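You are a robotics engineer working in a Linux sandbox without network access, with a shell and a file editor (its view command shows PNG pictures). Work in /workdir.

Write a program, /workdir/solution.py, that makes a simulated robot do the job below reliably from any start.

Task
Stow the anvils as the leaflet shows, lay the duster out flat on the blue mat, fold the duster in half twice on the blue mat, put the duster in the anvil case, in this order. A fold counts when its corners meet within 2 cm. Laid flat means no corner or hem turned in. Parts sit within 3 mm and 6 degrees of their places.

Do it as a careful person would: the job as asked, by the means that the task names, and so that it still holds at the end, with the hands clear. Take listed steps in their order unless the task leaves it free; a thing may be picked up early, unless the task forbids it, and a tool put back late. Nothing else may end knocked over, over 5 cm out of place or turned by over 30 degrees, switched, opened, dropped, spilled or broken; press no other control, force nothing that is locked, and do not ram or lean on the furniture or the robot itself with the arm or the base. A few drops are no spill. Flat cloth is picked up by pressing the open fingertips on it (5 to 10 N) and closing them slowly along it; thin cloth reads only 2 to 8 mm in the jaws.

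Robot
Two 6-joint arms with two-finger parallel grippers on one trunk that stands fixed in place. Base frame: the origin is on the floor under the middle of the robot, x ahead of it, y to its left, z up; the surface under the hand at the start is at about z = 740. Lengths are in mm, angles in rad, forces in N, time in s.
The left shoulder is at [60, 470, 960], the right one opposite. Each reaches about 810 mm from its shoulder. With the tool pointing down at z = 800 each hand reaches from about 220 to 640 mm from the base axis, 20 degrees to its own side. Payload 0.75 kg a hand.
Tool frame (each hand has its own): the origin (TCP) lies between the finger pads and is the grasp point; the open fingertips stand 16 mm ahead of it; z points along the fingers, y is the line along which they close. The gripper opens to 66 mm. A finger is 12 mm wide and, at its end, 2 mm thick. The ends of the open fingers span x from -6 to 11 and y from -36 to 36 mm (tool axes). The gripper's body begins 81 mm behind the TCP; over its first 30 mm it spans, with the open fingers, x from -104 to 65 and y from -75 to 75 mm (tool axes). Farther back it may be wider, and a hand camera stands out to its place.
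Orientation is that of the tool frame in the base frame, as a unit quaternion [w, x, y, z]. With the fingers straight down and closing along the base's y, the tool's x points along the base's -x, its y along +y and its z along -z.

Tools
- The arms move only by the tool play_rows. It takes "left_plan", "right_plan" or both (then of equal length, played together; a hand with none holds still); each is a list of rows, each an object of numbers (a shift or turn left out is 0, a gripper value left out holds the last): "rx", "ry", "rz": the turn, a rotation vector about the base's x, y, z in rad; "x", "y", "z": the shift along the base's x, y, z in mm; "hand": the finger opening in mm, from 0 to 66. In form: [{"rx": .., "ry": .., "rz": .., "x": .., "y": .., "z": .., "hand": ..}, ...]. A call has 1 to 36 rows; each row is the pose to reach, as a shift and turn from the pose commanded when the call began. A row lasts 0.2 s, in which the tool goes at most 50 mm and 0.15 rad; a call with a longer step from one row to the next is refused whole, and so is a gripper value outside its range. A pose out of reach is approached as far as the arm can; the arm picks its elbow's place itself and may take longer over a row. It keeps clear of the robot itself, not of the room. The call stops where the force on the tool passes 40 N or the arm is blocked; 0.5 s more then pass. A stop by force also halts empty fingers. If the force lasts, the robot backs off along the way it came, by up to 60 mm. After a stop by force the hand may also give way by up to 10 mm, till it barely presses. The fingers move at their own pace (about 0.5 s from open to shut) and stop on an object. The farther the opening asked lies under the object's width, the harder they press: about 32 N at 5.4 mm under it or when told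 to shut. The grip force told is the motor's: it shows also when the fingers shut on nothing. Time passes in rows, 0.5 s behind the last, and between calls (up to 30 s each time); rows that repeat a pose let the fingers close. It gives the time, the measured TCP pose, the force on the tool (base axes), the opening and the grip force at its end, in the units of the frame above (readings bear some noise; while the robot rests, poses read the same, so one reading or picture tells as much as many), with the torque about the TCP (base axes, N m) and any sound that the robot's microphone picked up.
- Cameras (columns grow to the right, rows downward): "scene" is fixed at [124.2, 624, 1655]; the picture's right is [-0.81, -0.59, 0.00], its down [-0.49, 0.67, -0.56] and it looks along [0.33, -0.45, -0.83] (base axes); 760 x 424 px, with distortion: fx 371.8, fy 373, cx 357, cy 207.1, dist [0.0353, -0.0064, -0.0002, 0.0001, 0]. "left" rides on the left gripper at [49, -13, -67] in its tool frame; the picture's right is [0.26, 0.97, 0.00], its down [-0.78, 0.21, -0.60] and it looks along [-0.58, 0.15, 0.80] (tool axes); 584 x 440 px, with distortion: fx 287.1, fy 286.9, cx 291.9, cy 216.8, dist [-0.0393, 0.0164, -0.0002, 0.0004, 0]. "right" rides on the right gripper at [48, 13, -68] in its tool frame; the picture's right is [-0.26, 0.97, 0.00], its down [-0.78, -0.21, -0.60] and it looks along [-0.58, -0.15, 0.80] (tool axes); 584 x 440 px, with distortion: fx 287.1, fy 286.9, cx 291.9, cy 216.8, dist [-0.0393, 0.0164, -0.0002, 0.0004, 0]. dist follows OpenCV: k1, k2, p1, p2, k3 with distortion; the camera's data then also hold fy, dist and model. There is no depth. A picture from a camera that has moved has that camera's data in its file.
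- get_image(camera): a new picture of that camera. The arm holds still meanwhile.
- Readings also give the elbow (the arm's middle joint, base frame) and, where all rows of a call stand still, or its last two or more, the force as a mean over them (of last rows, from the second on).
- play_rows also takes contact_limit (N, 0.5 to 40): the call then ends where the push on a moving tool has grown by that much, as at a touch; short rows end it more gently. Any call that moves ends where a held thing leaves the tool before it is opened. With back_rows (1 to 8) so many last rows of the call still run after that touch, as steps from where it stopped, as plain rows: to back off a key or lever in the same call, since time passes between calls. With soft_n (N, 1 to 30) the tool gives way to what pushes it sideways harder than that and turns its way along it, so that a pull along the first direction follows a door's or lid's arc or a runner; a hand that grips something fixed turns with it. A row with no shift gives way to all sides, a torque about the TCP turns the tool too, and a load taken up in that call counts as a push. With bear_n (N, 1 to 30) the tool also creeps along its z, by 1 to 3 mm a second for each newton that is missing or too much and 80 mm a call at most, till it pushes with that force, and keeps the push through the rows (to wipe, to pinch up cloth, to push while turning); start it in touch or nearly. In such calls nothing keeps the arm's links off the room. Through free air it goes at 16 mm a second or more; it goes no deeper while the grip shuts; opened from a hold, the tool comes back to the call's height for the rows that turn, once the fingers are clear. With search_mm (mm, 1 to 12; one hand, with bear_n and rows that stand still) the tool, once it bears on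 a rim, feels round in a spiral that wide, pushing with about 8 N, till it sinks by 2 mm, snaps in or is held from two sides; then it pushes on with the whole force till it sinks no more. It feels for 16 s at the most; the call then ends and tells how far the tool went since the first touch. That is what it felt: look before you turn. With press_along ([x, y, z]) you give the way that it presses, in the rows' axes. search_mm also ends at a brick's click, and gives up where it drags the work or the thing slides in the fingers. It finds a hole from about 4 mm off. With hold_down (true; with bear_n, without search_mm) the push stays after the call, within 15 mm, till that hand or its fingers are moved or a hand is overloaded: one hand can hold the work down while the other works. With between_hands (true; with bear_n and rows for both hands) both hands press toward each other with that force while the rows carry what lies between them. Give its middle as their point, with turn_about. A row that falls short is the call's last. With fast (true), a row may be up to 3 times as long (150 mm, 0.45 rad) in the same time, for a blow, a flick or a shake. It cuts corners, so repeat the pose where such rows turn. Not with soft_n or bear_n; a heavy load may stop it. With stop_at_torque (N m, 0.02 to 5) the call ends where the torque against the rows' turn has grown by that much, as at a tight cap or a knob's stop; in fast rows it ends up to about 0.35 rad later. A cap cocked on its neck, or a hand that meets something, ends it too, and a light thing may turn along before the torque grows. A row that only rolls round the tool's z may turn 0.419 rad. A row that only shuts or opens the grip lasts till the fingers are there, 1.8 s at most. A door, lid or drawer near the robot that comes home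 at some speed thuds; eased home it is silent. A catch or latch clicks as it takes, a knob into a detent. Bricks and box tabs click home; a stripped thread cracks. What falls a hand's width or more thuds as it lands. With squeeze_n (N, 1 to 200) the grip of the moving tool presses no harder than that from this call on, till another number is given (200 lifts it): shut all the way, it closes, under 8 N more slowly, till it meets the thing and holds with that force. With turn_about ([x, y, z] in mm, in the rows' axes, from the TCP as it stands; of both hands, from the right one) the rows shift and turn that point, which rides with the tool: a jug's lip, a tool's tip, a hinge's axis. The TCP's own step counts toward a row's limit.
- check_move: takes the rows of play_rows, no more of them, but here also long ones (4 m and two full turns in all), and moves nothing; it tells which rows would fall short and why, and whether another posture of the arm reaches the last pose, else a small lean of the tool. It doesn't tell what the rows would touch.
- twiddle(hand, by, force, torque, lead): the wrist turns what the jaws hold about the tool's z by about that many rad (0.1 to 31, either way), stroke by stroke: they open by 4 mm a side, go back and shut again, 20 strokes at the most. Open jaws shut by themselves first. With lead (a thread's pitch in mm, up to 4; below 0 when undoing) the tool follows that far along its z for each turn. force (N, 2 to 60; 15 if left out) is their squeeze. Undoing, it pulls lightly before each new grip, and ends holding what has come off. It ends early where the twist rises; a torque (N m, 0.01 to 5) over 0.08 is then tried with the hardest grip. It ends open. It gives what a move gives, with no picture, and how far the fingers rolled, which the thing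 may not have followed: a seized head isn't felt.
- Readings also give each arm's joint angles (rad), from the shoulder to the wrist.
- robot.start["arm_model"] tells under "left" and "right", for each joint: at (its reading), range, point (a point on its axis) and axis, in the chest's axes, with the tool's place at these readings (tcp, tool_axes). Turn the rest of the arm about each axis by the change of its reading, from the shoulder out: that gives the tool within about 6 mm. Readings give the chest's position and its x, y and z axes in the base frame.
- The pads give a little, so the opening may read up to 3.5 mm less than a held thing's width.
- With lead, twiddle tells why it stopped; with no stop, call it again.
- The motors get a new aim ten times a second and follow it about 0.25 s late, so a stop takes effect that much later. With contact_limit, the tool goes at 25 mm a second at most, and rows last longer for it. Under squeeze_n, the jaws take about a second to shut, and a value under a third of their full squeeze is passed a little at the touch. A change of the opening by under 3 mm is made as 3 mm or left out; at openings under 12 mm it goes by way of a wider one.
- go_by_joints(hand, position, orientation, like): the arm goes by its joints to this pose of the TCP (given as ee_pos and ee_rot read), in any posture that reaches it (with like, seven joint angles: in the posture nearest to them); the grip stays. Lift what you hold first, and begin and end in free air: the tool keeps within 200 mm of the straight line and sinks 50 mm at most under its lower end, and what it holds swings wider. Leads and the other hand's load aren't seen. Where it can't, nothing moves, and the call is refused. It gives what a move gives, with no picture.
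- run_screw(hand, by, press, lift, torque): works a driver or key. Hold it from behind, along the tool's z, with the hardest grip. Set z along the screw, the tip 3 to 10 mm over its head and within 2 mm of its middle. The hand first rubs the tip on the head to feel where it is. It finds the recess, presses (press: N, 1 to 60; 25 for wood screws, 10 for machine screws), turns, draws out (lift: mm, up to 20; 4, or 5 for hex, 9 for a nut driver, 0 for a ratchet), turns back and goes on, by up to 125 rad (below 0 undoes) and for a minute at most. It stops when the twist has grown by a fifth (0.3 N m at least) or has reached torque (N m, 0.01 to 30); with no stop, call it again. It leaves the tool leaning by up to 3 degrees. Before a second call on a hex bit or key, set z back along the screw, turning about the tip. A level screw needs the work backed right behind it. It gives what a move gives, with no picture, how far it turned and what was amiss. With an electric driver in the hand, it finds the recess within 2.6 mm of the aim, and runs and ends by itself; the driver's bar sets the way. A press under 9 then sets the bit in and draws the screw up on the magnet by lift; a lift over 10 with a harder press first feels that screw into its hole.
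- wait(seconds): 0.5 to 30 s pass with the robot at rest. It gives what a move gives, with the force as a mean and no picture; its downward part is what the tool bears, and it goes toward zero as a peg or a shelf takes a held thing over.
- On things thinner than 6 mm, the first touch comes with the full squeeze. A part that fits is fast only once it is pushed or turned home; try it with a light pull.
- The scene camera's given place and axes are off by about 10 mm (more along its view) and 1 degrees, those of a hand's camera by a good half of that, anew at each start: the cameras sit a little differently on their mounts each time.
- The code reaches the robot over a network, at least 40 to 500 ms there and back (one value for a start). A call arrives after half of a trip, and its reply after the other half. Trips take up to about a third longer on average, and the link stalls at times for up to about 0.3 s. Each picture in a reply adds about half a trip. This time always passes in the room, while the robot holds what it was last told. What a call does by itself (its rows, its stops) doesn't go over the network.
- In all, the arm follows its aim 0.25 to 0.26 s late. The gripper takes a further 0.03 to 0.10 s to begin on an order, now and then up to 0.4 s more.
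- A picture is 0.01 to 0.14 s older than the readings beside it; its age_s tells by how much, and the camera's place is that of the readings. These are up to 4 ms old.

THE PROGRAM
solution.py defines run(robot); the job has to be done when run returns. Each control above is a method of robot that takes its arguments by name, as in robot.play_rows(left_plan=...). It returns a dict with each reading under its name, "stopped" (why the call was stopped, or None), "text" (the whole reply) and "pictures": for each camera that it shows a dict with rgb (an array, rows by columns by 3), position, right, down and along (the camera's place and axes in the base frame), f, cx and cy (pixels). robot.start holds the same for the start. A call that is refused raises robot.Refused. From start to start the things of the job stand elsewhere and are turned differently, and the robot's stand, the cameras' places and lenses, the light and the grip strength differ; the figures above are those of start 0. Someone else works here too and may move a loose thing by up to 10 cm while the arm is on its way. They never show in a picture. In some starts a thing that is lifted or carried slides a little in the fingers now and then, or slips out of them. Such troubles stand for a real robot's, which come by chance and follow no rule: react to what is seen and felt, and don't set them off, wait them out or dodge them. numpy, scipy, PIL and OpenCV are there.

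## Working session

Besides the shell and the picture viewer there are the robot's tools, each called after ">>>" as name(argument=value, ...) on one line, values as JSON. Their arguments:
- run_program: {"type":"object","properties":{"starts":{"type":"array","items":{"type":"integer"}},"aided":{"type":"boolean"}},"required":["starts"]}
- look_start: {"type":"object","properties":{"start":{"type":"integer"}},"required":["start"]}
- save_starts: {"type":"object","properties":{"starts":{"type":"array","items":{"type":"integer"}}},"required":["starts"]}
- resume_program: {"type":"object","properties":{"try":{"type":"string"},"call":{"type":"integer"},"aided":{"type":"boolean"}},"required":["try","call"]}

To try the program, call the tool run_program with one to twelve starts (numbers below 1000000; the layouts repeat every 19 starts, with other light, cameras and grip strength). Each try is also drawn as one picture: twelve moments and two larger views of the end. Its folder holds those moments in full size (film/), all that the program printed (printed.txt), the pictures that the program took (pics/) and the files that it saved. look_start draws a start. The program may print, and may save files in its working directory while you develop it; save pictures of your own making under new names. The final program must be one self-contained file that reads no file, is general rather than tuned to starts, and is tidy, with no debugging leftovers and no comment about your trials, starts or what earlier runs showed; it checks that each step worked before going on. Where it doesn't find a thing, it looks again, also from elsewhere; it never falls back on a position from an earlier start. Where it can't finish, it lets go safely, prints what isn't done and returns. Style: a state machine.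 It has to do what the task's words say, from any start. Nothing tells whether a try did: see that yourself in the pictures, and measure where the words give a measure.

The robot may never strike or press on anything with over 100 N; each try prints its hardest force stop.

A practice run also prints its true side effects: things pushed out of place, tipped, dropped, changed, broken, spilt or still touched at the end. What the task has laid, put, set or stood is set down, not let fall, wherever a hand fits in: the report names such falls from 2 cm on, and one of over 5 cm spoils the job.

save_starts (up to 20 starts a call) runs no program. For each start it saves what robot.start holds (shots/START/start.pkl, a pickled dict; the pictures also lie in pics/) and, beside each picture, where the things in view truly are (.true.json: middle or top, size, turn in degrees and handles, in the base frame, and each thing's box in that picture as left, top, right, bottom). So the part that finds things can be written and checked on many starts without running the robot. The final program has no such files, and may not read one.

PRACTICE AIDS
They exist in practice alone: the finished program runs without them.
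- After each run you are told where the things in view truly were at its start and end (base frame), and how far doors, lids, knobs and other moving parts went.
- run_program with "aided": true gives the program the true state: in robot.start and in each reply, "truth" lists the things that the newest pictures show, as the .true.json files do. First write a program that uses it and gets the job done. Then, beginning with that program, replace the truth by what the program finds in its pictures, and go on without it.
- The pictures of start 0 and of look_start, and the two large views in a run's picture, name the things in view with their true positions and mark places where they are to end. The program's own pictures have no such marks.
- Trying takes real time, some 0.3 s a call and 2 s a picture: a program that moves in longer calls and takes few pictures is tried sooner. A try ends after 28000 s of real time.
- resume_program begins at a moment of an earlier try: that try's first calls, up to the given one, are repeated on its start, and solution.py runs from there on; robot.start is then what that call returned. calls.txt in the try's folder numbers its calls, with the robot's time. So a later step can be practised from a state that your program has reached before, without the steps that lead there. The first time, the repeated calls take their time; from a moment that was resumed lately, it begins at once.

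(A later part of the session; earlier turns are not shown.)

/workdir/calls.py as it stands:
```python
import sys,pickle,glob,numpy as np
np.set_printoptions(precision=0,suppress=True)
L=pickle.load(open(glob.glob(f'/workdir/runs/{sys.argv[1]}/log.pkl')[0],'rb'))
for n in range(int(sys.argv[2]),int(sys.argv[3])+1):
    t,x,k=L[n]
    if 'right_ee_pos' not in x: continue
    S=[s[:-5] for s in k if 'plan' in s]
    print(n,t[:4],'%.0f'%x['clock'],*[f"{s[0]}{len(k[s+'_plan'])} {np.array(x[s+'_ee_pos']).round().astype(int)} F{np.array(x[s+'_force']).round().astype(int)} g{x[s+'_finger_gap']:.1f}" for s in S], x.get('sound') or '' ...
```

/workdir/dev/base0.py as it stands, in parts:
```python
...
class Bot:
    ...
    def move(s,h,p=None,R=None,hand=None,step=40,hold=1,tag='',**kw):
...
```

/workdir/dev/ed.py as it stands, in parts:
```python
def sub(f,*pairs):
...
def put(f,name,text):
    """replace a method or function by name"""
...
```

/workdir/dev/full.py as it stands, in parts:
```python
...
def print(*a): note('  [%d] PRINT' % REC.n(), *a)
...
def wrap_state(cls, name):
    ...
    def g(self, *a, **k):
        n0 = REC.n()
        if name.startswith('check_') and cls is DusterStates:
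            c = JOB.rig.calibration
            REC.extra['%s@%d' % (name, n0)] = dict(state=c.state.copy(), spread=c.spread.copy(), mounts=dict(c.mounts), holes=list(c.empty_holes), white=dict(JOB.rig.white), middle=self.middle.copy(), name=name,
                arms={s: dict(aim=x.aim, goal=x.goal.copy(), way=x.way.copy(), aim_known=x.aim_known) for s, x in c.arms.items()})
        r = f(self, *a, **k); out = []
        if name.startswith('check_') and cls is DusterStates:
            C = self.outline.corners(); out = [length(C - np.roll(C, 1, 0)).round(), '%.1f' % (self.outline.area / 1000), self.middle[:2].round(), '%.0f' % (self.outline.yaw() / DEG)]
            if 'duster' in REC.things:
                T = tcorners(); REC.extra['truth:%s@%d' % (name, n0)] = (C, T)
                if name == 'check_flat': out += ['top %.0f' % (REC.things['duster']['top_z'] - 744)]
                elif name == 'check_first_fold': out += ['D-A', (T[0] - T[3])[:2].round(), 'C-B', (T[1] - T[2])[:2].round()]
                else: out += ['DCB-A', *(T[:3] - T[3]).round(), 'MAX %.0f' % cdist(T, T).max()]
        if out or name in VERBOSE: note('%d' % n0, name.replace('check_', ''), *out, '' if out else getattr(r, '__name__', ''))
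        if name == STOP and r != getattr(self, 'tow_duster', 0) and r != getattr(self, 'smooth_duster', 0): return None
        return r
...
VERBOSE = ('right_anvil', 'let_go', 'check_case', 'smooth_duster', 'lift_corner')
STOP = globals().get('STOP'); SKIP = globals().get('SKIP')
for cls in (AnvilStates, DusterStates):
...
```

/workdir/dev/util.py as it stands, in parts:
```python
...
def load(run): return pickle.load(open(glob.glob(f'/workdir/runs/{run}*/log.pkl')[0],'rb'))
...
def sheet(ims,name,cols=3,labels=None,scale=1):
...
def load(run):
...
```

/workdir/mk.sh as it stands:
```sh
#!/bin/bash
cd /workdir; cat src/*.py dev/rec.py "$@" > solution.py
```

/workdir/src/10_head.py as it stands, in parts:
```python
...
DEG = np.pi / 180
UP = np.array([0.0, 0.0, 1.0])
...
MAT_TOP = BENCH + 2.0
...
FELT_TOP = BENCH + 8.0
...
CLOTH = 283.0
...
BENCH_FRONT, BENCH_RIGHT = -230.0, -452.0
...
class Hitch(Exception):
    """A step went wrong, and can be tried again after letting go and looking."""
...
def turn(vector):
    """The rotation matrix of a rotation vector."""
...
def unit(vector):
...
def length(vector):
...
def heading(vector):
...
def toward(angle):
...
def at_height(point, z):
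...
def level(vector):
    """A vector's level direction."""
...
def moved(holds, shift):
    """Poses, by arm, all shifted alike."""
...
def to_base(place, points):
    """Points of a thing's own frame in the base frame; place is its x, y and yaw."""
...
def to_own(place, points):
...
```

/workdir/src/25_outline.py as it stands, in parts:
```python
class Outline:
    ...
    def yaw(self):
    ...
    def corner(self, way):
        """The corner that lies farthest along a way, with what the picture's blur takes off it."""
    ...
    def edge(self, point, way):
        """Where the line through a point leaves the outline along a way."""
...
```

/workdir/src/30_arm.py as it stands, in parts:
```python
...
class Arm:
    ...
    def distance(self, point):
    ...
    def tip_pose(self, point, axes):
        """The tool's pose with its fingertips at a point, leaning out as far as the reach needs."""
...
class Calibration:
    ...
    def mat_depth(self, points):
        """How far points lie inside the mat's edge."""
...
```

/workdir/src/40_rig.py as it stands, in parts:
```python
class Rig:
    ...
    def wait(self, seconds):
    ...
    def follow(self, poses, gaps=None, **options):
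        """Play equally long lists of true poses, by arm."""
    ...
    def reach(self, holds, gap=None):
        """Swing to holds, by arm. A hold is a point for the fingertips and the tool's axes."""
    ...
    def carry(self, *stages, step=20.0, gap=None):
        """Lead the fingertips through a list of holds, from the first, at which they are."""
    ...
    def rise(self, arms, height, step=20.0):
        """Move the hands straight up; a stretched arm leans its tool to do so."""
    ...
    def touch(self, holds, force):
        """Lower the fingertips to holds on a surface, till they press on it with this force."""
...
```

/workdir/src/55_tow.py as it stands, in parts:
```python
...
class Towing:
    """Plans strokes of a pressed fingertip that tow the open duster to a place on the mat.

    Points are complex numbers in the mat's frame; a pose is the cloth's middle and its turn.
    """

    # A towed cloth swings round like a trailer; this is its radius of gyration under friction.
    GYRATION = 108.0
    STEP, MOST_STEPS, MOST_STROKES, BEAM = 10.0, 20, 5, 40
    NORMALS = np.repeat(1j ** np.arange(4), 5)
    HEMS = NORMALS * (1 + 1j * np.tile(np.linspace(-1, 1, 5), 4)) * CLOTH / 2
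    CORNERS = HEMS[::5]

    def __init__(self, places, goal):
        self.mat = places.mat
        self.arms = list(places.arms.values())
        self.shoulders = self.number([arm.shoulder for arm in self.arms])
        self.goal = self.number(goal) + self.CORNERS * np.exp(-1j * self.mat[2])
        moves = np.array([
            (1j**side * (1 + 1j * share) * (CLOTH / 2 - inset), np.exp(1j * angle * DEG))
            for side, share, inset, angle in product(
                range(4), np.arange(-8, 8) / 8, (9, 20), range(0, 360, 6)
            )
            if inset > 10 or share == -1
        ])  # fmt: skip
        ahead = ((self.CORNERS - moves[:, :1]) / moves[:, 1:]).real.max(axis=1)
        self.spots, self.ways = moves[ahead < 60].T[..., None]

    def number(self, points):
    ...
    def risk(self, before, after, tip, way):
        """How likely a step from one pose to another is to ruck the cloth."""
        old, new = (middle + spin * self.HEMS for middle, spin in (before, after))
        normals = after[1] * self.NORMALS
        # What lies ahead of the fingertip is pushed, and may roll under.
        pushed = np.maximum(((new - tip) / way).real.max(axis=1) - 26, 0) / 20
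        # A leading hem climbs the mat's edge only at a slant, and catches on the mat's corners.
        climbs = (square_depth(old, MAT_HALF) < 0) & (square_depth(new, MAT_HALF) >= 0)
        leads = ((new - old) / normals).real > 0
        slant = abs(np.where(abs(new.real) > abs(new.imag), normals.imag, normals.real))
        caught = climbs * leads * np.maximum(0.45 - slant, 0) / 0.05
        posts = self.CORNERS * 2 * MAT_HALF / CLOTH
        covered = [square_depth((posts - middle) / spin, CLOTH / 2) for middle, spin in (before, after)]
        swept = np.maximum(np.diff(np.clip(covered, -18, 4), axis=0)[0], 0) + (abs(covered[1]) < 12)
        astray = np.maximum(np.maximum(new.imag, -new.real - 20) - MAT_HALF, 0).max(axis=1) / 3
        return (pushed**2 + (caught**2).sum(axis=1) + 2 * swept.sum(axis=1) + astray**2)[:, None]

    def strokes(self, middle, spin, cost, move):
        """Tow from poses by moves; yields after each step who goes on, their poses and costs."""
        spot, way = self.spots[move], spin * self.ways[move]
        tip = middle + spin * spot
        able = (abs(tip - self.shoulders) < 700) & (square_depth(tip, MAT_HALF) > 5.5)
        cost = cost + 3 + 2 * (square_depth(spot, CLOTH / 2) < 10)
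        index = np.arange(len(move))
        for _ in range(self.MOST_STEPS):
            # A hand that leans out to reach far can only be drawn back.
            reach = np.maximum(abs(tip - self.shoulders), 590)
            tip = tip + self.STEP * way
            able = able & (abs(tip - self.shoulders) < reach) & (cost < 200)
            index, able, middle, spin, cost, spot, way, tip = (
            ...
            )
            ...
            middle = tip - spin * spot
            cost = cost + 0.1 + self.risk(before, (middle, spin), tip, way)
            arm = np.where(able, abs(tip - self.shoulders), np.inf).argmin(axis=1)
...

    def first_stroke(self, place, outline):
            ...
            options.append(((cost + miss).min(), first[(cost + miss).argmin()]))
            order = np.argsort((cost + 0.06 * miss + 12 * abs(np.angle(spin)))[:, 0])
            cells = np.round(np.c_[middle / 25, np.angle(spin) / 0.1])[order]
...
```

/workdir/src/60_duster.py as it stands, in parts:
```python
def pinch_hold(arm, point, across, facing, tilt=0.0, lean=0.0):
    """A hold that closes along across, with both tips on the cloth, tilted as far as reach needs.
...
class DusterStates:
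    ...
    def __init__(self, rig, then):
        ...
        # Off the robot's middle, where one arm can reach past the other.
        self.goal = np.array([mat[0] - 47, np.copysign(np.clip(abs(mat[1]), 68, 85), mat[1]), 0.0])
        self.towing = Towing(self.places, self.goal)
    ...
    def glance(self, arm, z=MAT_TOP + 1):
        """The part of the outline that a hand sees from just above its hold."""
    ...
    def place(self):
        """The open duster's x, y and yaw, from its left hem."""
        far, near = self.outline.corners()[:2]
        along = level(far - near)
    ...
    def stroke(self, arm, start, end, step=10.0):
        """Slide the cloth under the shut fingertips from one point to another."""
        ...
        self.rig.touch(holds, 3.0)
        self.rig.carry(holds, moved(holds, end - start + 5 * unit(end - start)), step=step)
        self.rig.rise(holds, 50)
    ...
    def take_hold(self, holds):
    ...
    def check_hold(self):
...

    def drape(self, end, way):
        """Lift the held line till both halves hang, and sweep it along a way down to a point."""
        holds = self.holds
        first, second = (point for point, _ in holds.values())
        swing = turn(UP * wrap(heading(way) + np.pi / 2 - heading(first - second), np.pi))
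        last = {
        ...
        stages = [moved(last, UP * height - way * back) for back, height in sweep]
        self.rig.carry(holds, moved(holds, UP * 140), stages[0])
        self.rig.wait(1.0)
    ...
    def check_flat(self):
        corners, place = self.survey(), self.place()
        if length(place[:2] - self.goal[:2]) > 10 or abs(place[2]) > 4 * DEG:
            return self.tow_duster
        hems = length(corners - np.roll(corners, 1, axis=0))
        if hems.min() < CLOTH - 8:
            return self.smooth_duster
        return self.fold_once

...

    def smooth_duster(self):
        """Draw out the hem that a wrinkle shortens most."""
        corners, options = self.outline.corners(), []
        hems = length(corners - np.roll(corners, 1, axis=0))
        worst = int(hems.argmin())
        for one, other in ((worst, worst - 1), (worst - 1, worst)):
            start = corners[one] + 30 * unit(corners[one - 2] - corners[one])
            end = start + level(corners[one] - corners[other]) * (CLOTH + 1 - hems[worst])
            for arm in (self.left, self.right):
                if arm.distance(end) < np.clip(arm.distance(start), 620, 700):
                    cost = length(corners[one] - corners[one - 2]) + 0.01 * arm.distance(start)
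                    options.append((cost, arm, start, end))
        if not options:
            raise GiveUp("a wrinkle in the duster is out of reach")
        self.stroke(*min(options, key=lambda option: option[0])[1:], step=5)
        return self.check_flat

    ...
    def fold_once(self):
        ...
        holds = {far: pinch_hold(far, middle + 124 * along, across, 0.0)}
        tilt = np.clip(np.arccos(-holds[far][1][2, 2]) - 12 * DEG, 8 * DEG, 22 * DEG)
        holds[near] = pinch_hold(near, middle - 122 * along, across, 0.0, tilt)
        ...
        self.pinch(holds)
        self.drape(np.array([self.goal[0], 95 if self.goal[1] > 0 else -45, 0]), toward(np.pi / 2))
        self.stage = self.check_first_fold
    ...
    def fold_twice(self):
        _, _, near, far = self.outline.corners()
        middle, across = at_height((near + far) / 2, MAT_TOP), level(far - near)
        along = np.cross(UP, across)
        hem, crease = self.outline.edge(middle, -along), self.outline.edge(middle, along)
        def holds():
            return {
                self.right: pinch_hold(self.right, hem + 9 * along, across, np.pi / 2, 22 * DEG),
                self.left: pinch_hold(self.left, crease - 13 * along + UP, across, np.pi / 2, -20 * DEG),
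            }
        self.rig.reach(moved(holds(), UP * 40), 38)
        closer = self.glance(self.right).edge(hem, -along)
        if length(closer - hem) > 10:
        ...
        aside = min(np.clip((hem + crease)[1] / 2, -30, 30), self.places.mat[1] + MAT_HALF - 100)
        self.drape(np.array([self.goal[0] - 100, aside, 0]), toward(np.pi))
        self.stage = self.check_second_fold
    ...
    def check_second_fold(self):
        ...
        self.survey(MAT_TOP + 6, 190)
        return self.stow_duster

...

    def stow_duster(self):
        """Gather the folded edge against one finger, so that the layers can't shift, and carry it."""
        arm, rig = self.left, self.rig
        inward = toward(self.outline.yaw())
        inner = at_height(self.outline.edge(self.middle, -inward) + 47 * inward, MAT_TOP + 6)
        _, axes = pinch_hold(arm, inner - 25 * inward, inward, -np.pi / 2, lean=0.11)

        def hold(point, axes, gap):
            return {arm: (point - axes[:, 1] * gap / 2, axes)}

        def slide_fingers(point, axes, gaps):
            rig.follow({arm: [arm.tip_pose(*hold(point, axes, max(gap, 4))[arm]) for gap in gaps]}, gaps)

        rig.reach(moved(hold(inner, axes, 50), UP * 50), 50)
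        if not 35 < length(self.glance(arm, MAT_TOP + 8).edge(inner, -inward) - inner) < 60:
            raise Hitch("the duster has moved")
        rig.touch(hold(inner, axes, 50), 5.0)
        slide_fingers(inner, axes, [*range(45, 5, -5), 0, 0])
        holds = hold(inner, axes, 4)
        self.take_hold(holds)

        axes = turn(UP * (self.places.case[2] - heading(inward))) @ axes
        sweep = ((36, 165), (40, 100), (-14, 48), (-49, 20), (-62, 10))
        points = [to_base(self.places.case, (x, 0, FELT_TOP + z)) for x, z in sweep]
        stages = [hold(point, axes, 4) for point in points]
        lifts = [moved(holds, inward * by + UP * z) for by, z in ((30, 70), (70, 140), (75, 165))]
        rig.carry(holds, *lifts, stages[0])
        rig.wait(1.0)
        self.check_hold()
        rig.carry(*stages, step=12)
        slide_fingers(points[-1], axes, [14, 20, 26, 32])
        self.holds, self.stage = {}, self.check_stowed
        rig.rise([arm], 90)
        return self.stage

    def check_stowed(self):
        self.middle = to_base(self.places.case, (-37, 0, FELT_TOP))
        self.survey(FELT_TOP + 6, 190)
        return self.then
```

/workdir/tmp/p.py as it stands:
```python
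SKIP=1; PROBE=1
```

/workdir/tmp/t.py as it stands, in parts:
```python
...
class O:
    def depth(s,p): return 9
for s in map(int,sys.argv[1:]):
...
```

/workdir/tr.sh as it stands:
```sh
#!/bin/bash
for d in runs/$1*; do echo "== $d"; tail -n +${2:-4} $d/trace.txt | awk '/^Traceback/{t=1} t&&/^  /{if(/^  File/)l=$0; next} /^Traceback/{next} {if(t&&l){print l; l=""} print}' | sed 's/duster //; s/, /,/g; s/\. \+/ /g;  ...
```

```bash
cd /workdir; ./tr.sh 037 1 130
```

```text
== runs/037_start0
9 flat [282 280 284 284] 77.6 [479 -245] -18 top 0 
 stroke r [-122 122] 70@162 c16
20 flat [283 281 284 281] 77.3 [438 -212] -10 top 0 
 stroke l [-0 122] 200@80 c14
29 flat [284 279 284 275] 76.2 [469 -28] -10 top 1 
 stroke l [121 121] 60@81 c9
39 flat [279 278 284 281] 76.0 [490 5] -2 top 2 
 stroke l [-122 121] 80@137 c7
47 flat [282 279 283 281] 76.6 [436 58] 0 top 0 
 stroke l [30 121] 10@84 c3
55 flat [281 278 283 280] 76.6 [436 59] 0 top 1 
 stroke l [30 122] 10@84 c4
63 flat [281 280 282 279] 76.6 [437 60] -0 top 1 
 stroke l [30 122] 10@85 c3
71 flat [282 279 283 279] 76.5 [437 60] 0 top 1 
 stroke l [46 121] 10@84 c4
79 flat [280 279 283 278] 76.4 [438 61] 0 top 1 
 stroke l [30 122] 10@85 c4
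87 flat [283 280 282 279] 76.4 [437 62] 0 top 1 
 pinched l2.0 r2.3 [-1 9] [1 -4] slid [3 -2]
 hangs l2.0 r2.3 [-4 -2 -5] [-3 -6 1]
107 first_fold [139 282 143 283] 37.9 [441 35] -0 D-A [-5 -9] C-B [-3 -3] 
 pinched r4.3 l3.5 [-1 11] [6 13] slid [0 -3]
 hangs r3.9 l2.0 [-25 17 3] [-24 23 -3]
125 second_fold [141 146 133 134] 19.0 [400 31] -3 DCB-A [-3 -4 0] [7 -24 1] [9 -21 0] MAX 25 
140 stowed [141 141 136 130] 19.1 [505 350] -1 DCB-A [-2 -18 0] [52 -32 0] [54 -27 0] MAX 61 
== runs/037_start1
9 flat [231 279 211 277] 62.1 [486 -356] 1 top 1 
 [16] PRINT Hitch in lift_corner: a corner of the is hidden
16 let_go check_flat
16 flat [229 280 212 278] 62.1 [487 -355] 0 top 1 
 [22] PRINT Hitch in lift_corner: a corner of the is hidden
22 let_go check_flat
22 flat [229 281 212 278] 61.9 [486 -355] 1 top 1 
 [28] PRINT Hitch in lift_corner: a corner of the is hidden
 [28] PRINT Stopped: a corner of the is hidden.
== runs/037_start10
9 flat [283 279 284 280] 77.3 [518 -274] 7 top 0 
 stroke r [-121 122] 120@116 c14
18 flat [282 280 284 281] 77.1 [441 -202] -8 top 0 
 stroke l [15 121] 130@82 c11
29 flat [282 280 283 273] 76.2 [463 -84] -4 top 2 
 stroke l [106 122] 50@86 c9
41 flat [281 276 281 280] 76.0 [475 -58] 2 top 2 
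 stroke l [-30 122] 30@94 c9
51 flat [281 279 283 275] 76.2 [471 -36] 2 top 0 
 stroke r [-121 -76] 30@-178 c9
60 flat [278 278 282 280] 76.3 [462 -39] -1 top 1 
 stroke r [-121 -106] 30@-144 c8
68 flat [281 279 282 279] 76.2 [445 -52] -2 top 1 
 stroke r [-122 -106] 10@-145 c7
76 flat [281 278 283 281] 76.2 [442 -53] -2 top 1 
 stroke r [-121 -121] 10@-139 c6
84 flat [280 281 283 279] 76.3 [443 -54] -1 top 1 
 stroke r [-121 -106] 10@-145 c6
92 flat [280 279 283 281] 76.3 [443 -54] -2 top 1 
 stroke r [-121 -106] 10@-145 c6
100 flat [282 278 283 281] 76.1 [440 -56] -2 top 1 
 stroke r [-121 -121] 10@-151 c7
108 flat [283 278 282 280] 76.1 [438 -56] -2 top 1 
 pinched r2.2 l2.5 [-1 9] [-0 -2] slid [-0 -0]
 [121] play_rows ['left hand out of reach,approached as far as the arm can: row 6 (row 6: the arm would meet the other arm; short 
 [121] PRINT Hitch in fold_once: a move fell short
121 let_go check_flat
 [124] PRINT Stopped: the step check_flat doesn't succeed.
== runs/037_start13
9 flat [178 280 275 302] 63.3 [536 -388] -20 top 1 
 stroke r [-132 132] 50@76 c61
18 flat [193 280 285 300] 71.5 [523 -365] -30 top 0 
 stroke r [-122 91] 140@151 c43
28 flat [281 279 282 281] 77.3 [426 -319] -20 top 0 
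 stroke r [121 121] 30@71 c24
39 flat [282 277 284 281] 76.9 [444 -310] -16 top 3 
 stroke r [15 122] 110@82 c14
47 flat [283 277 282 277] 76.3 [480 -222] -9 top 0 
 stroke r [-122 122] 60@166 c10
55 flat [281 279 284 284] 77.0 [448 -201] -4 top 0 
 stroke l [0 121] 120@87 c7
64 flat [282 279 284 273] 76.0 [451 -90] -3 top 1 
 stroke l [-122 122] 30@159 c6
74 flat [283 278 282 280] 76.4 [435 -74] -1 top 0 
 pinched r4.4 l2.9 [-3 7] [-2 -1] slid [-2 1]
 hangs r2.1 l2.7 [-5 -15 -6] [-0 -4 1]
94 first_fold [140 284 144 283] 38.1 [441 -104] -1 D-A [-6 -9] C-B [-3 -2] 
 pinched r3.4 l4.0 [-1 12] [4 13] slid [-1 -1]
 hangs r3.1 l1.9 [-32 13 2] [-34 14 -2]
111 second_fold [137 137 133 132] 18.0 [398 -27] -0 DCB-A [-2 -4 -1] [6 -21 0] [6 -18 -1] MAX 22 
126 stowed [134 148 124 139] 18.3 [504 250] 1 DCB-A [-3 -12 -2] [-1 -21 1] [7 -16 -2] MAX 21 
== runs/037_start18
9 flat [210 279 284 289] 72.0 [453 -321] -27 top 0 
 stroke r [-106 122] 40@106 c23
18 flat [266 281 285 264] 76.5 [442 -307] -29 top 0 
 stroke r [15 122] 80@68 c19
28 flat [283 278 275 281] 75.4 [492 -260] -21 top 9 
 stroke r [-122 121] 90@161 c12
38 flat [281 279 283 282] 77.0 [440 -219] -10 top 0 
 stroke l [-0 122] 130@75 c9
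47 flat [282 279 282 274] 75.9 [457 -114] -10 top 3 
 stroke l [76 122] 30@86 c7
58 flat [279 271 280 278] 74.8 [460 -102] -5 top 11 
 stroke l [106 122] 10@85 c7
68 flat [282 269 281 280] 74.8 [460 -101] -4 top 12 
 stroke l [-121 122] 50@146 c6
78 flat [280 280 283 281] 76.7 [458 -95] -6 top 0 
 stroke l [76 122] 40@85 c7
88 flat [282 276 272 278] 74.3 [466 -71] 1 top 12 
 stroke r [-121 -15] 30@-177 c6
97 flat [275 262 281 281] 73.0 [448 -75] 0 top 16 
 stroke r [-121 0] 10@180 c6
105 flat [273 264 282 282] 73.2 [448 -75] 1 top 16 
 stroke l [-122 76] 20@155 c5
114 flat [278 279 283 281] 75.8 [447 -71] -0 top 1 
 stroke l [-121 106] 10@172 c4
 [124] PRINT Stopped: the step check_flat doesn't succeed.
== runs/037_start2
9 flat [228 278 269 284] 70.0 [549 -337] -3 top 0 
 stroke r [-132 132] 40@78 c86
18 flat [234 279 285 285] 74.6 [538 -316] -17 top 0 
 stroke r [-15 122] 40@74 c44
28 flat [283 280 283 280] 77.3 [553 -300] -18 top 0 
 stroke r [-121 91] 150@162 c17
38 flat [282 279 283 281] 76.8 [437 -242] -10 top 0 
 stroke r [0 121] 50@81 c11
46 flat [281 280 284 277] 76.4 [451 -196] -11 top 0 
 stroke l [0 121] 190@85 c10
55 flat [282 281 284 274] 76.1 [472 -22] -9 top 0 
 stroke r [-106 -122] 70@-99 c7
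64 flat [281 279 283 280] 76.4 [448 -59] 0 top 0 
 stroke r [-122 -46] 20@-179 c3
72 flat [277 276 284 279] 75.8 [433 -60] -3 top 1 
 pinched r2.9 l2.6 [-5 5] [-5 -1] slid [-0 2]
 hangs r2.6 l2.6 [-7 -9 -5] [-3 -1 2]
90 first_fold [138 285 142 285] 38.2 [435 -104] -0 D-A [-6 -7] C-B [-4 -1] 
 pinched r3.5 l2.0 [-3 12] [3 10] slid [-0 -1]
 hangs r3.5 l2.0 [-33 18 2] [-40 19 -4]
107 second_fold [138 130 132 136] 18.0 [392 -27] -1 DCB-A [1 0 -1] [8 -21 2] [8 -22 0] MAX 23 
124 stowed [142 118 117 141] 18.4 [491 297] -5 DCB-A [-26 -41 0] [-4 -28 9] [4 -26 10] MAX 49 
== runs/037_start5
9 flat [280 281 283 280] 77.4 [428 -396] 0 top 0 
 stroke r [122 122] 20@31 c16
18 flat [281 280 284 282] 77.2 [448 -383] -1 top 0 
 stroke r [15 121] 150@90 c11
26 flat [282 277 265 278] 73.2 [465 -240] 2 top 16 
 stroke r [-122 122] 50@127 c9
34 flat [281 279 282 281] 76.6 [445 -218] 0 top 0 
 stroke r [30 122] 50@91 c7
42 flat [282 273 266 278] 72.2 [450 -175] 4 top 16 
 stroke l [-30 122] 100@92 c7
51 flat [280 278 277 275] 74.7 [434 -90] -3 top 10 
 stroke l [91 122] 10@88 c3
61 flat [282 276 277 281] 75.0 [433 -86] -3 top 10 
 [70] PRINT Hitch in fold_once: the fingers hold no cloth
70 let_go check_flat
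73 flat [249 279 278 280] 71.6 [438 -88] -2 top 18 
 stroke l [106 121] 20@87 c3
83 flat [269 273 279 280] 73.1 [440 -86] 0 top 12 
 stroke r [112 -106] 15@-90 c3
88 smooth_check_flat
92 flat [276 272 279 278] 74.0 [439 -86] 0 top 8 
 stroke l [-115 120] 12@-180 c3
96 smooth_check_flat
101 flat [275 279 278 279] 74.8 [439 -85] 0 top 8 
 pinched r2.6 l2.2 [-3 8] [-2 -5] slid [3 4]
 hangs r2.6 l2.2 [-6 -2 -8] [-3 -4 1]
120 first_fold [138 284 141 281] 38.0 [443 -103] 1 D-A [-8 -7] C-B [-7 -10] 
 pinched r3.8 l4.0 [-7 14] [6 15] slid [0 1]
 hangs r3.7 l1.9 [-29 26 4] [-25 24 -10]
136 second_fold [136 151 136 134] 19.6 [412 -29] -5 DCB-A [-2 -14 -1] [5 -36 0] [11 -32 -1] MAX 36 
151 stowed [125 157 104 117] 16.6 [499 209] 9 DCB-A [-11 -23 0] [9 -37 3] [0 -33 1] MAX 38 
== runs/037_start7
9 flat [280 279 249 279] 74.9 [463 -333] 6 top 0 
 stroke r [122 122] 20@56 c14
18 flat [282 279 271 281] 77.0 [478 -329] 6 top 0 
 stroke r [15 122] 160@92 c12
28 flat [282 276 239 280] 70.2 [481 -176] 4 top 20 
 stroke l [-30 122] 100@104 c8
37 flat [281 264 222 278] 65.6 [446 -104] -3 top 14 
 stroke l [-106 122] 90@106 c7
49 flat [279 273 253 281] 68.8 [421 -70] -10 top 21 
 stroke l [121 122] 30@85 c6
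59 flat [281 269 256 281] 68.1 [425 -61] -6 top 20 
 stroke l [-115 119] 28@81 c6
66 smooth_check_flat
71 flat [281 265 265 283] 69.6 [421 -47] -10 top 15 
 stroke r [122 -121] 40@-12 c7
82 flat [280 267 277 280] 72.0 [440 -53] -3 top 14 
 stroke r [-76 -122] 10@-86 c4
90 flat [280 269 279 277] 72.3 [441 -57] -1 top 13 
 stroke r [-122 -122] 10@-108 c3
98 flat [280 269 279 279] 72.8 [440 -59] 0 top 13 
 stroke r [-122 -30] 10@-179 c3
106 flat [280 268 279 279] 73.0 [439 -59] 0 top 13 
 stroke r [-122 -30] 10@-179 c3
112 flat [278 266 279 279] 72.7 [437 -60] 0 top 13 
 stroke l [-113 120] 18@-180 c3
116 smooth_check_flat
 [121] PRINT Stopped: the step check_flat doesn't succeed.
```

```bash
cd /workdir; python top.py 260 1.1 4 037_start0:second,stowed 037_start2:second,stowed 037_start5:second,stowed 037_start13:second,stowed; python calls.py 037_start0 129 141;  python calls.py 037_start2 112 124
```

```text
129 play 273 l15 [340  25 810] F[ 1 -1  2] g49.9 
131 play 275 l7 [340  26 761] F[0 1 5] g49.9 
132 play 276 l1 [340  26 761] F[ 0 -2  9] g49.9 
133 play 279 l10 [356  22 762] F[-8 11  4] g3.5 
135 play 285 l28 [556 339 930] F[-11   3  -2] g3.5 
136 wait 287 
138 play 291 l19 [458 337 774] F[10 -3 -5] g3.5 
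139 play 293 l4 [444 336 772] F[10 -4 -5] g32.0 
140 play 295 l7 [445 337 862] F[ 1  0 -6] g32.0 
141 play 298 l15 [420 353 948] F[ 2 -1 -4] g65.9 
113 play 283 l15 [343 -40 811] F[ 3 -5  2] g49.9 
115 play 286 l7 [342 -40 765] F[ 2 -3  7] g50.2 
116 play 287 l1 [342 -40 765] F[ 3 -7  9] g50.2 
117 play 290 l10 [359 -44 766] F[-10  16   4] g3.8 
119 play 298 l29 [555 288 929] F[10 -4 -3] g3.5 
120 wait 300 
122 play 306 l19 [459 288 776] F[ 9 -4 -4] g3.8 
123 play 307 l4 [445 289 774] F[ 9 -4 -6] g31.9 
124 play 310 l7 [443 286 864] F[ 4 -1 -5] g31.9 
```

View /workdir/tmp/a.png

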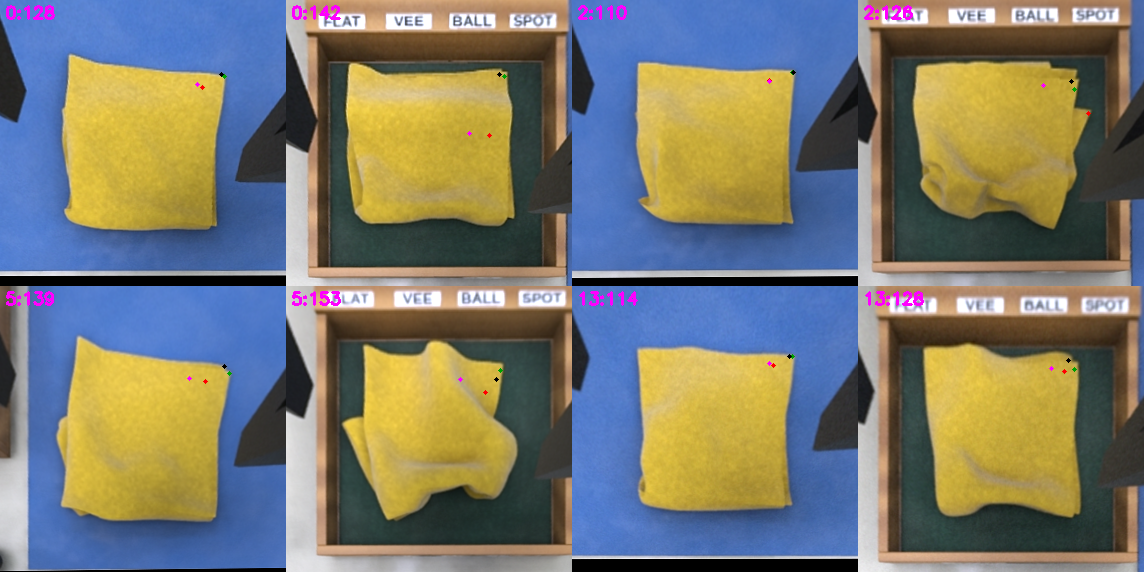

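```bash
cd /workdir; cat > sc.py <<'E'
import sys; sys.path.insert(0,'/workdir/dev')
from util import *
# sc.py span px cols run:i,j  (i-th scene pictures, negative from the end), cropped round the duster
ims=[];lab=[];S=float(sys.argv[1]);px=int(sys.argv[2])
for a in sys.argv[4:]:
    r,ns=a.split(':')
    for d in sorted(glob.glob(f'/workdir/runs/{r}' if 'start' in r else f'/workdir/runs/{r}*')):
        d=d.split('/')[-1]; L=load(d); K=[n for n,l in enumerate(L) if 'scene' in l[1].get('pictures',{})]
        for i in map(int,ns.split(',')):
            n=K[max(i,-len(K))]; p=L[n][1]['pictures']['scene']; t=[o for o in L[n][1]['truth'] if o['name']=='duster']
            X=np.array(t[0]['centre'] if t else [450,0,800])-p['position']; z=X@p['along']; u=p['cx']+p['f']*(X@p['right'])/z; v=p['cy']+p['f']*(X@p['down'])/z; s=p['f']/z*S/px
            ims.append(cv2.warpAffine(p['rgb'],np.array([[s,0,u-px/2*s],[0,s,v-px/2*s]]),(px,px),flags=cv2.WARP_INVERSE_MAP|cv2.INTER_CUBIC)); lab.append(f"{d.split('start')[-1]}:{n}")
sheet(ims,'/workdir/tmp/a.png',int(sys.argv[3]),lab)
E
python sc.py 330 230 5 037_start0:-5,-4,-3,-2,-1 037_start2:-5,-4,-3,-2,-1 037_start13:-5,-4,-3,-2,-1; python - <<'E'
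import pickle
L=pickle.load(open('/workdir/runs/037_start0/log.pkl','rb'))
print([o for o in L[128][1]['truth'] if o['name']=='duster'])
E
head -c 1500 runs/025_start13/trace.txt | tail -n +4; cat runs/026_start13/trace.txt | cut -c1-170 | tail -22
```

```text
[{'name': 'duster', 'centre': [392.0, 34.0, 749.0], 'corners': [[324.0, -31.0, 758.0], [461.0, -42.0, 744.0], [476.0, 97.0, 752.0], [329.0, 96.0, 761.0]], 'top_z': 769.0, 'own_corners': [[451.0, -22.0, 743.0], [461.0, -42.0, 744.0], [463.0, -39.0, 743.0], [454.0, -18.0, 743.0]], 'lies_open': 0.28}]
    near pinched corners [[321, -171, 743], [341, -175, 743], [347, 103, 743], [330, 88, 744]] gaps 6.5 65.9
   pinch right tilt 0 z 0.2 f 8.5 slid 2 f 7.7 GAP 0.0
    far pinched corners [[419, 297, 942], [352, 317, 741], [297, 279, 750], [250, 262, 950]] gaps 4.2 0.0
  [25] CLOSE {'arms': 9}
    hanging 26 corners [[338, -101, 787], [384, 151, 743], [320, 189, 744], [318, -66, 793]] gaps 4.2 0.0
  [29] CLOSE {'arms': 6}
    down 29 corners [[326, -77, 743], [377, 120, 743], [322, 147, 747], [303, -26, 745]] gaps 4.2 0.0
  [30] CLOSE {'arms': 3}
  [32] CLOSE {'arms': 5}
[35] fold 2 duster [[319, -68, 743], [377, 121, 743], [323, 148, 747], [301, -23, 743]] 790.0 0.27 gaps 65.9 65.9
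         ~~~~^^^^^
  File "solution.py", line 1111, in main
    VAR = {'in': 9, 'o2': 40}; fold_twice(c)
                               ~~~~~~~~~~^^^
  File "solution.py", line 1105, in fold_twice
    H = carry(H, *[moved(H0, (0, y0 + d, z)) for d, z in ((8, 115), (45, 70), (100, 28), (130, 9))], step=12); pairs('down %d' % REC.n())
  File "solution.py", line 977, in carry
    rig.follow(poses, gap)
    ~~~~~~~~~~^^^^^^^^^^^^
  File "solution.py", line 798, in follow
    return self.play(paths, gaps, **options)
           ~~~~~~~~~^^^^^^^^^^^^^^^^^^^^^^^^
  File "solution.py", line 905, in _play2
    return _play(self, paths, gaps, **k)
  File "solution.py", line 722, in play
    reply = self.take(self.robot.play_rows(**plans, **options))
                      ~~~~~~~~~~~~~~~~~~~~^^^^^^^^^^^^^^^^^^^^
  File "solution.py", line 857, in call
    if 'other arm' in r['text']: raise GiveUp('arms meet')
                                 ^^^^^^^^^^^^^^^^^^^^^^^^^
<run_path>.GiveUp: arms meet
```

View /workdir/tmp/a.png

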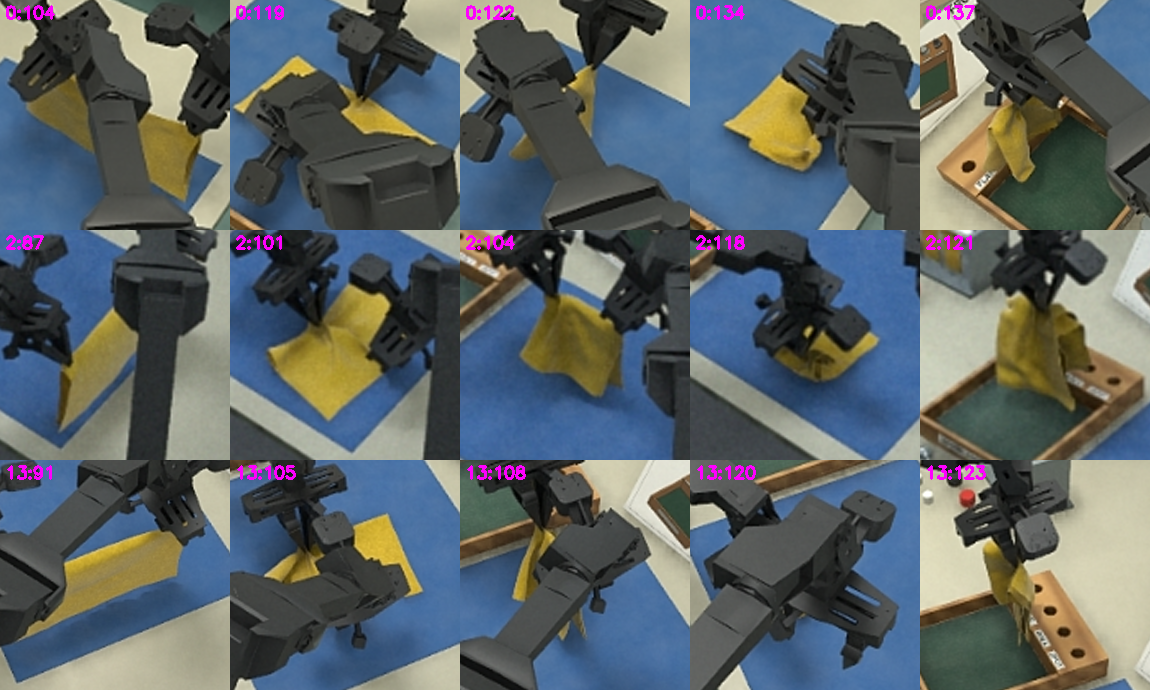

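```bash
cd /workdir; python - <<'E'
import sys; sys.path.insert(0,'dev')
from ed import *
sub('55','''            cost = cost + 0.1 + self.risk(''','''            # Towed by the middle of a hem, the cloth is sheared and rucks along a diagonal.
            shear = (abs(spot - self.CORNERS).min(axis=1, keepdims=True) / 110) ** 4
            cost = cost + 0.1 + shear + self.risk(''',"2 * swept.sum","0.5 * swept.sum")
E
sed -i 's/def depth(s,p): return 9/def depth(s,p): return 9/' tmp/t.py; python tmp/t.py 0 2 3 5 7 8 9 10 12 13 18
```

```text
0 | 716 | 8s | r(-121,122)70@163 a23 c34>-7 | r(30,122)20@83 a22 c28>-6 | l(46,122)30@84 a24 c22>-3 | l(76,122)170@87 a38 c14>14 | l(-121,121)110@110 a26 c5>-0
2 | 716 | 11s | r(-132,132)100@83 a11 c83>-21 | r(-122,121)60@135 a27 c23>-17 | l(-91,122)90@73 a30 c17>-28 | l(-121,121)120@140 a27 c12>-15 | l(121,121)70@75 a23 c8>-5 | r(-122,-122)60@-119 a27 c4>-0
3 | 716 | 8s | r(-46,121)40@114 a26 c22>21 | l(-122,122)140@111 a25 c15>2 | l(106,121)110@86 a30 c10>14 | l(-91,122)110@98 a44 c6>-1
5 | 716 | 7s | r(121,122)80@61 a28 c43>5 | r(76,122)90@95 a31 c18>15 | r(-76,122)180@99 a42 c12>-5 | l(122,122)40@79 a24 c3>0
7 | 716 | 8s | r(76,122)120@99 a34 c20>22 | r(-91,121)80@106 a44 c13>10 | l(121,122)80@52 a28 c8>9 | l(-122,122)80@111 a26 c4>0
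8 | 716 | 9s | r(122,121)80@107 a24 c56>29 | r(-46,122)40@113 a39 c28>25 | r(-106,122)150@109 a45 c22>4 | r(61,122)100@100 a41 c17>15 | l(122,122)50@57 a28 c8>15 | l(-106,121)90@99 a45 c4>1
9 | 716 | 9s | r(-106,122)30@97 a29 c40>-9 | r(76,122)80@81 a30 c27>1 | r(46,122)50@91 a27 c21>5 | r(-106,122)50@107 a30 c13>-1 | l(76,122)80@89 a30 c9>9 | l(-122,122)60@99 a23 c4>-1
10 | 716 | 7s | r(-91,122)120@92 a44 c18>-9 | r(-122,122)50@159 a25 c13>-3 | l(76,122)60@87 a28 c10>4 | l(-106,122)50@112 a32 c5>-0
12 | 716 | 10s | r(91,121)110@95 a44 c35>15 | r(-122,122)100@117 a26 c23>4 | r(61,121)60@94 a28 c19>10 | r(-121,122)30@136 a28 c13>9 | l(121,122)70@57 a28 c8>10 | l(-122,122)70@100 a23 c5>-1
13 | 716 | 9s | r(-132,133)70@77 a11 c59>-28 | r(-122,122)150@158 a47 c46>-6 | r(61,121)70@90 a41 c25>2 | r(-61,122)50@92 a27 c18>-3 | l(46,122)80@87 a30 c12>3 | l(-122,121)50@117 a27 c4>-0
18 | 716 | 10s | r(-46,121)50@65 a27 c76>-29 | r(-122,121)70@157 a47 c64>-17 | r(46,122)40@79 a39 c37>-13 | r(-122,122)30@173 a47 c29>-8 | r(30,121)30@88 a38 c21>-5 | l(46,122)90@85 a31 c14>2 | l(-122,122)50@128 a28 c5>0
```

```bash
cd /workdir; python - <<'E'
import sys; sys.path.insert(0,'dev')
from ed import *
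sub('55','''            # Towed by the middle of a hem, the cloth is sheared and rucks along a diagonal.
            shear = (abs(spot - self.CORNERS).min(axis=1, keepdims=True) / 110) ** 4
            cost = cost + 0.1 + shear + self.risk(''','''            cost = cost + 0.1 + self.shear[move[index]] + self.risk(''',
'''range(4), np.arange(-8, 8) / 8, (9, 20), range(0, 360, 6)''','''range(4), (-1, -0.6, -0.3, 0, 0.3, 0.6), (9, 20), range(0, 360, 6)''',
'''moves[ahead < 60].T[..., None]
''','''moves[ahead < 55].T[..., None]
        # Towed by a hem instead of a corner, the cloth is sheared; it rucks along one diagonal.
        off_corner = abs(self.spots - self.CORNERS).min(axis=1, keepdims=True) / 45
        self.shear = np.minimum(off_corner, abs(self.spots.real + self.spots.imag) / 113) ** 4
''',"10.0, 20, 5, 40","10.0, 24, 5, 80","0.06 * miss + 12 * abs(np.angle(spin))","0.12 * miss")
E
python tmp/t.py 0 2 3 4 5 6 7 8 9 10 11 12 13 14 15 18
```

```text
0 | 260 | 5s | l(-73,122)140@67 a42 c22>-34 | l(-122,122)130@146 a25 c13>-16 | l(122,122)80@74 a24 c10>-4 | l(-121,122)70@146 a28 c6>-1
2 | 260 | 5s | r(-132,132)160@77 a37 c66>-30 | l(-122,122)210@120 a28 c16>-21 | r(122,-122)100@-33 a26 c8>-10 | l(-122,121)90@158 a26 c4>-0
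3 | 260 | 5s | r(-36,121)40@114 a25 c23>21 | l(-73,122)180@105 a42 c16>1 | l(121,122)60@85 a24 c9>9 | l(-73,121)80@99 a31 c4>0
4 | 260 | 6s | r(-132,132)60@73 a37 c66>-21 | r(-36,122)100@75 a38 c36>-25 | l(-122,122)90@59 a47 c20>-40 | l(-121,121)150@146 a47 c12>-17 | r(121,-122)50@-11 a47 c7>-9 | l(-122,122)50@171 a22 c4>-1
5 | 260 | 5s | r(121,122)80@61 a28 c29>5 | r(-36,122)200@89 a38 c23>-8 | l(-122,122)50@154 a26 c8>-3 | l(121,121)40@69 a26 c4>1
6 | 260 | 7s | r(-122,121)160@76 a26 c26>-39 | r(-121,122)160@135 a26 c16>-20 | r(121,-73)40@-20 a26 c11>-15 | l(-122,122)90@159 a25 c8>-4 | l(121,122)30@74 a25 c4>-0
7 | 260 | 6s | r(122,121)40@99 a22 c34>16 | r(-36,122)120@100 a38 c30>6 | r(0,122)50@96 a20 c19>6 | l(122,122)60@54 a28 c8>7 | l(-121,121)60@109 a25 c4>-0
8 | 260 | 5s | r(122,121)70@107 a23 c38>28 | r(-36,122)110@112 a38 c27>19 | r(-36,122)170@103 a38 c19>7 | l(122,122)60@49 a28 c8>6 | l(-122,121)50@108 a25 c4>0
9 | 260 | 5s | r(-121,122)30@97 a25 c56>-9 | r(-36,121)10@81 a21 c45>-10 | r(121,121)30@80 a22 c41>-5 | r(-36,121)90@79 a38 c38>-12 | l(-0,121)130@84 a35 c28>-10 | l(-122,122)50@176 a47 c5>-1
10 | 260 | 3s | r(-73,122)100@98 a33 c17>-3 | l(-36,122)110@87 a32 c13>-10 | l(-121,122)60@176 a47 c6>0
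11 | 260 | 6s | r(-132,132)40@86 a11 c164>-16 | r(0,121)70@68 a35 c80>-17 | l(-36,122)160@67 a38 c35>-29 | l(-122,121)100@145 a25 c13>-16 | l(121,122)60@68 a24 c9>-8 | l(-122,122)60@166 a24 c4>0
12 | 260 | 5s | r(121,121)30@77 a25 c26>3 | r(-36,122)230@87 a38 c22>-12 | l(-121,122)90@150 a27 c8>-3 | l(122,122)30@69 a26 c4>-0
13 | 260 | 5s | r(-132,133)170@65 a37 c37>-43 | r(-121,122)140@131 a26 c15>-27 | l(-122,122)140@159 a47 c10>-5 | l(122,122)40@79 a24 c6>0
14 | 260 | 5s | r(-121,122)190@82 a27 c24>-38 | r(-121,122)130@148 a47 c13>-18 | l(-121,121)100@162 a24 c8>-3 | l(122,122)40@69 a26 c4>1
15 | 260 | 6s | r(-0,121)70@78 a35 c47>-16 | l(-36,122)120@68 a38 c32>-25 | l(-121,122)80@149 a25 c12>-15 | r(121,-122)40@-9 a47 c8>-8 | l(-122,122)40@178 a47 c4>-1
18 | 260 | 5s | r(-73,121)60@71 a33 c56>-31 | l(-122,122)220@71 a27 c37>-50 | l(-122,122)80@130 a24 c15>-38 | r(122,-122)140@-44 a26 c11>-22 | l(-122,122)140@164 a47 c6>-0
```

```bash
cd /workdir; python - <<'E'
import sys; sys.path.insert(0,'dev')
from ed import *
sub('55',"& (cost < 200)","& (cost < 300)","        return (pushed**2 +","        askew = np.maximum(abs(np.angle(after[1][:, 0])) - 0.6, 0) / 0.03\n        return (askew**2 + pushed**2 +")
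sub('60',"end - start + 5 * unit(end - start)","end - start + 12 * unit(end - start)",
'''        if length(place[:2] - self.goal[:2]) > 10 or abs(place[2]) > 4 * DEG:
            return self.tow_duster
        hems = length(corners - np.roll(corners, 1, axis=0))
        if hems.min() < CLOTH - 8:
            return self.smooth_duster
''','''        spans = length(corners[:2] - corners[2:]) / np.sqrt(2)
        if spans.min() < CLOTH - 8 and to_own(self.places.mat, corners)[:, 1].min() > BENCH_RIGHT + 20:
            return self.smooth_duster
        off = (place[:2] - self.goal[:2]) * (1, np.sign(self.goal[1]))
        if length(off) > 15 or off[0] - off[1] > 10 or abs(place[2]) > 4 * DEG:
            return self.tow_duster
''',
"95 if self.goal[1] > 0 else -45, 0]), toward(np.pi / 2))","45 if self.goal[1] > 0 else -100, 0]), toward(-np.pi / 2))",
'''        holds = self.holds
        first, second = (point for point, _ in holds.values())
''','''        first, second = (point for point, _ in self.holds.values())
        holds = {
            arm: (point + taut * unit(2 * point - first - second), axes)
            for arm, (point, axes) in self.holds.items()
        }
''',"def drape(self, end, way):","def drape(self, end, way, taut=0.0):",
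"self.rig.carry(holds, moved(holds, UP * 140), stages[0])","self.rig.carry(self.holds, moved(holds, UP * 140), stages[0])",
"- 12 * DEG, 8 * DEG, 22 * DEG)","- 4 * DEG, 8 * DEG, 22 * DEG)",
"_, _, near, far = self.outline.corners()","far, near = self.outline.corners()[:2]","along = np.cross(UP, across)","along = np.cross(across, UP)",
"self.right, hem + 9 * along,","self.right, crease - 13 * along + UP,","self.left, crease - 13 * along + UP,","self.left, hem + 9 * along,",
"self.glance(self.right).edge(hem","self.glance(self.left).edge(hem","aside, 0]), toward(np.pi))","aside, 0]), toward(np.pi), V.get('taut', 5))",
"np.clip(abs(mat[1]), 68, 85)","np.clip(abs(mat[1]), 70, 90)")
put('60','smooth_duster','''
    def smooth_duster(self):
        """Draw out the diagonal that a ruck shortens."""
        corners, options = self.outline.corners(), []
        for index, arm in product(range(4), (self.left, self.right)):
            span = corners[index] - corners[index - 2]
            start = corners[index] - 26 * level(span)
            end = start + level(span) * min(CLOTH * np.sqrt(2) - length(span) + 25, 90)
            inside = self.places.mat_depth(np.array([start, end])).min()
            if inside > 7 and arm.distance(end) < np.clip(arm.distance(start), 600, 700):
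                options.append((length(span) - 0.02 * inside, arm, start, end))
        if not options:
            return self.tow_duster
        self.stroke(*min(options, key=lambda option: option[0])[1:], step=7)
        return self.check_flat
''')
put('60','stow_duster','''
    def stow_duster(self):
        """Gather the four corners against one finger, so that they stay together, and carry them."""
        arm, rig = self.left, self.rig
        outward = toward(self.outline.yaw() + np.pi / 4)
        deep, wide = V.get('deep', 50), V.get('wide', 58)

        def hold(point, axes, gap):
            return {arm: (point + axes[:, 1] * gap / 2, axes)}

        def slide_fingers(point, axes, gaps):
            rig.follow({arm: [arm.tip_pose(*hold(point, axes, max(gap, 4))[arm]) for gap in gaps]}, gaps)

        inner = at_height(self.outline.corner(outward) - deep * outward, MAT_TOP + 5)
        _, axes = pinch_hold(arm, inner + 25 * outward, -outward, -np.pi / 4, lean=V.get('lean', 0.08))
        rig.reach(moved(hold(inner, axes, wide), UP * 50), wide)
        closer = at_height(self.glance(arm, MAT_TOP + 4).corner(outward) - deep * outward, inner[2])
        if length(closer - inner) > 15:
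            raise Hitch("the duster has moved")
        rig.touch(hold(closer, axes, wide), 5.0)
        slide_fingers(closer, axes, [*range(wide - 5, 5, -5), 0, 0])
        holds = hold(closer, axes, 4)
        self.take_hold(holds)

        axes = turn(UP * (self.places.case[2] + np.pi / 4 - heading(outward))) @ axes
        sweep = V.get('sweep', ((135, 185), (110, 130), (70, 80), (30, 38), (0, 12)))
        points = [to_base(self.places.case, (2 - back, 36 - back, FELT_TOP + z)) for back, z in sweep]
        stages = [hold(point, axes, 4) for point in points]
        lifts = [moved(holds, UP * z - outward * by) for by, z in ((25, 80), (60, 160), (60, 190))]
        rig.carry(holds, *lifts, stages[0])
        rig.wait(1.0)
        self.check_hold()
        rig.carry(*stages, step=12)
        slide_fingers(points[-1], axes, [14, 20, 26, 32, 38])
        self.holds, self.stage = {}, self.check_stowed
        rig.rise([arm], 90)
        return self.stage
''')
sub('dev/full.py',"out = [length(C - np.roll(C, 1, 0)).round(), ","out = [length(C - np.roll(C, 1, 0)).round(), length(C[:2] - C[2:]).round(), ","STOP = globals()","V = globals().get('V', {}); STOP = globals()")
E
cat > tr.sh <<'E'
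#!/bin/bash
for d in runs/$1*; do echo "== $d"; tail -n +${2:-1} $d/trace.txt | awk '/^Traceback/{t=1} t&&/^  /{if(/^  File/)l=$0; next} /^Traceback/{next} /^  stroke/{printf "%s -> ", substr($0,10); next} {if(t&&l){print l; l=""} print}' | sed 's/, /,/g; s/\. \+/ /g; s/\.\]/]/g; s/\[ \+/[/g; s/  \+/ /g' | cut -c1-${3:-150}; done
E
./mk.sh tmp/p.py dev/full.py
```

```text
(no output)
```

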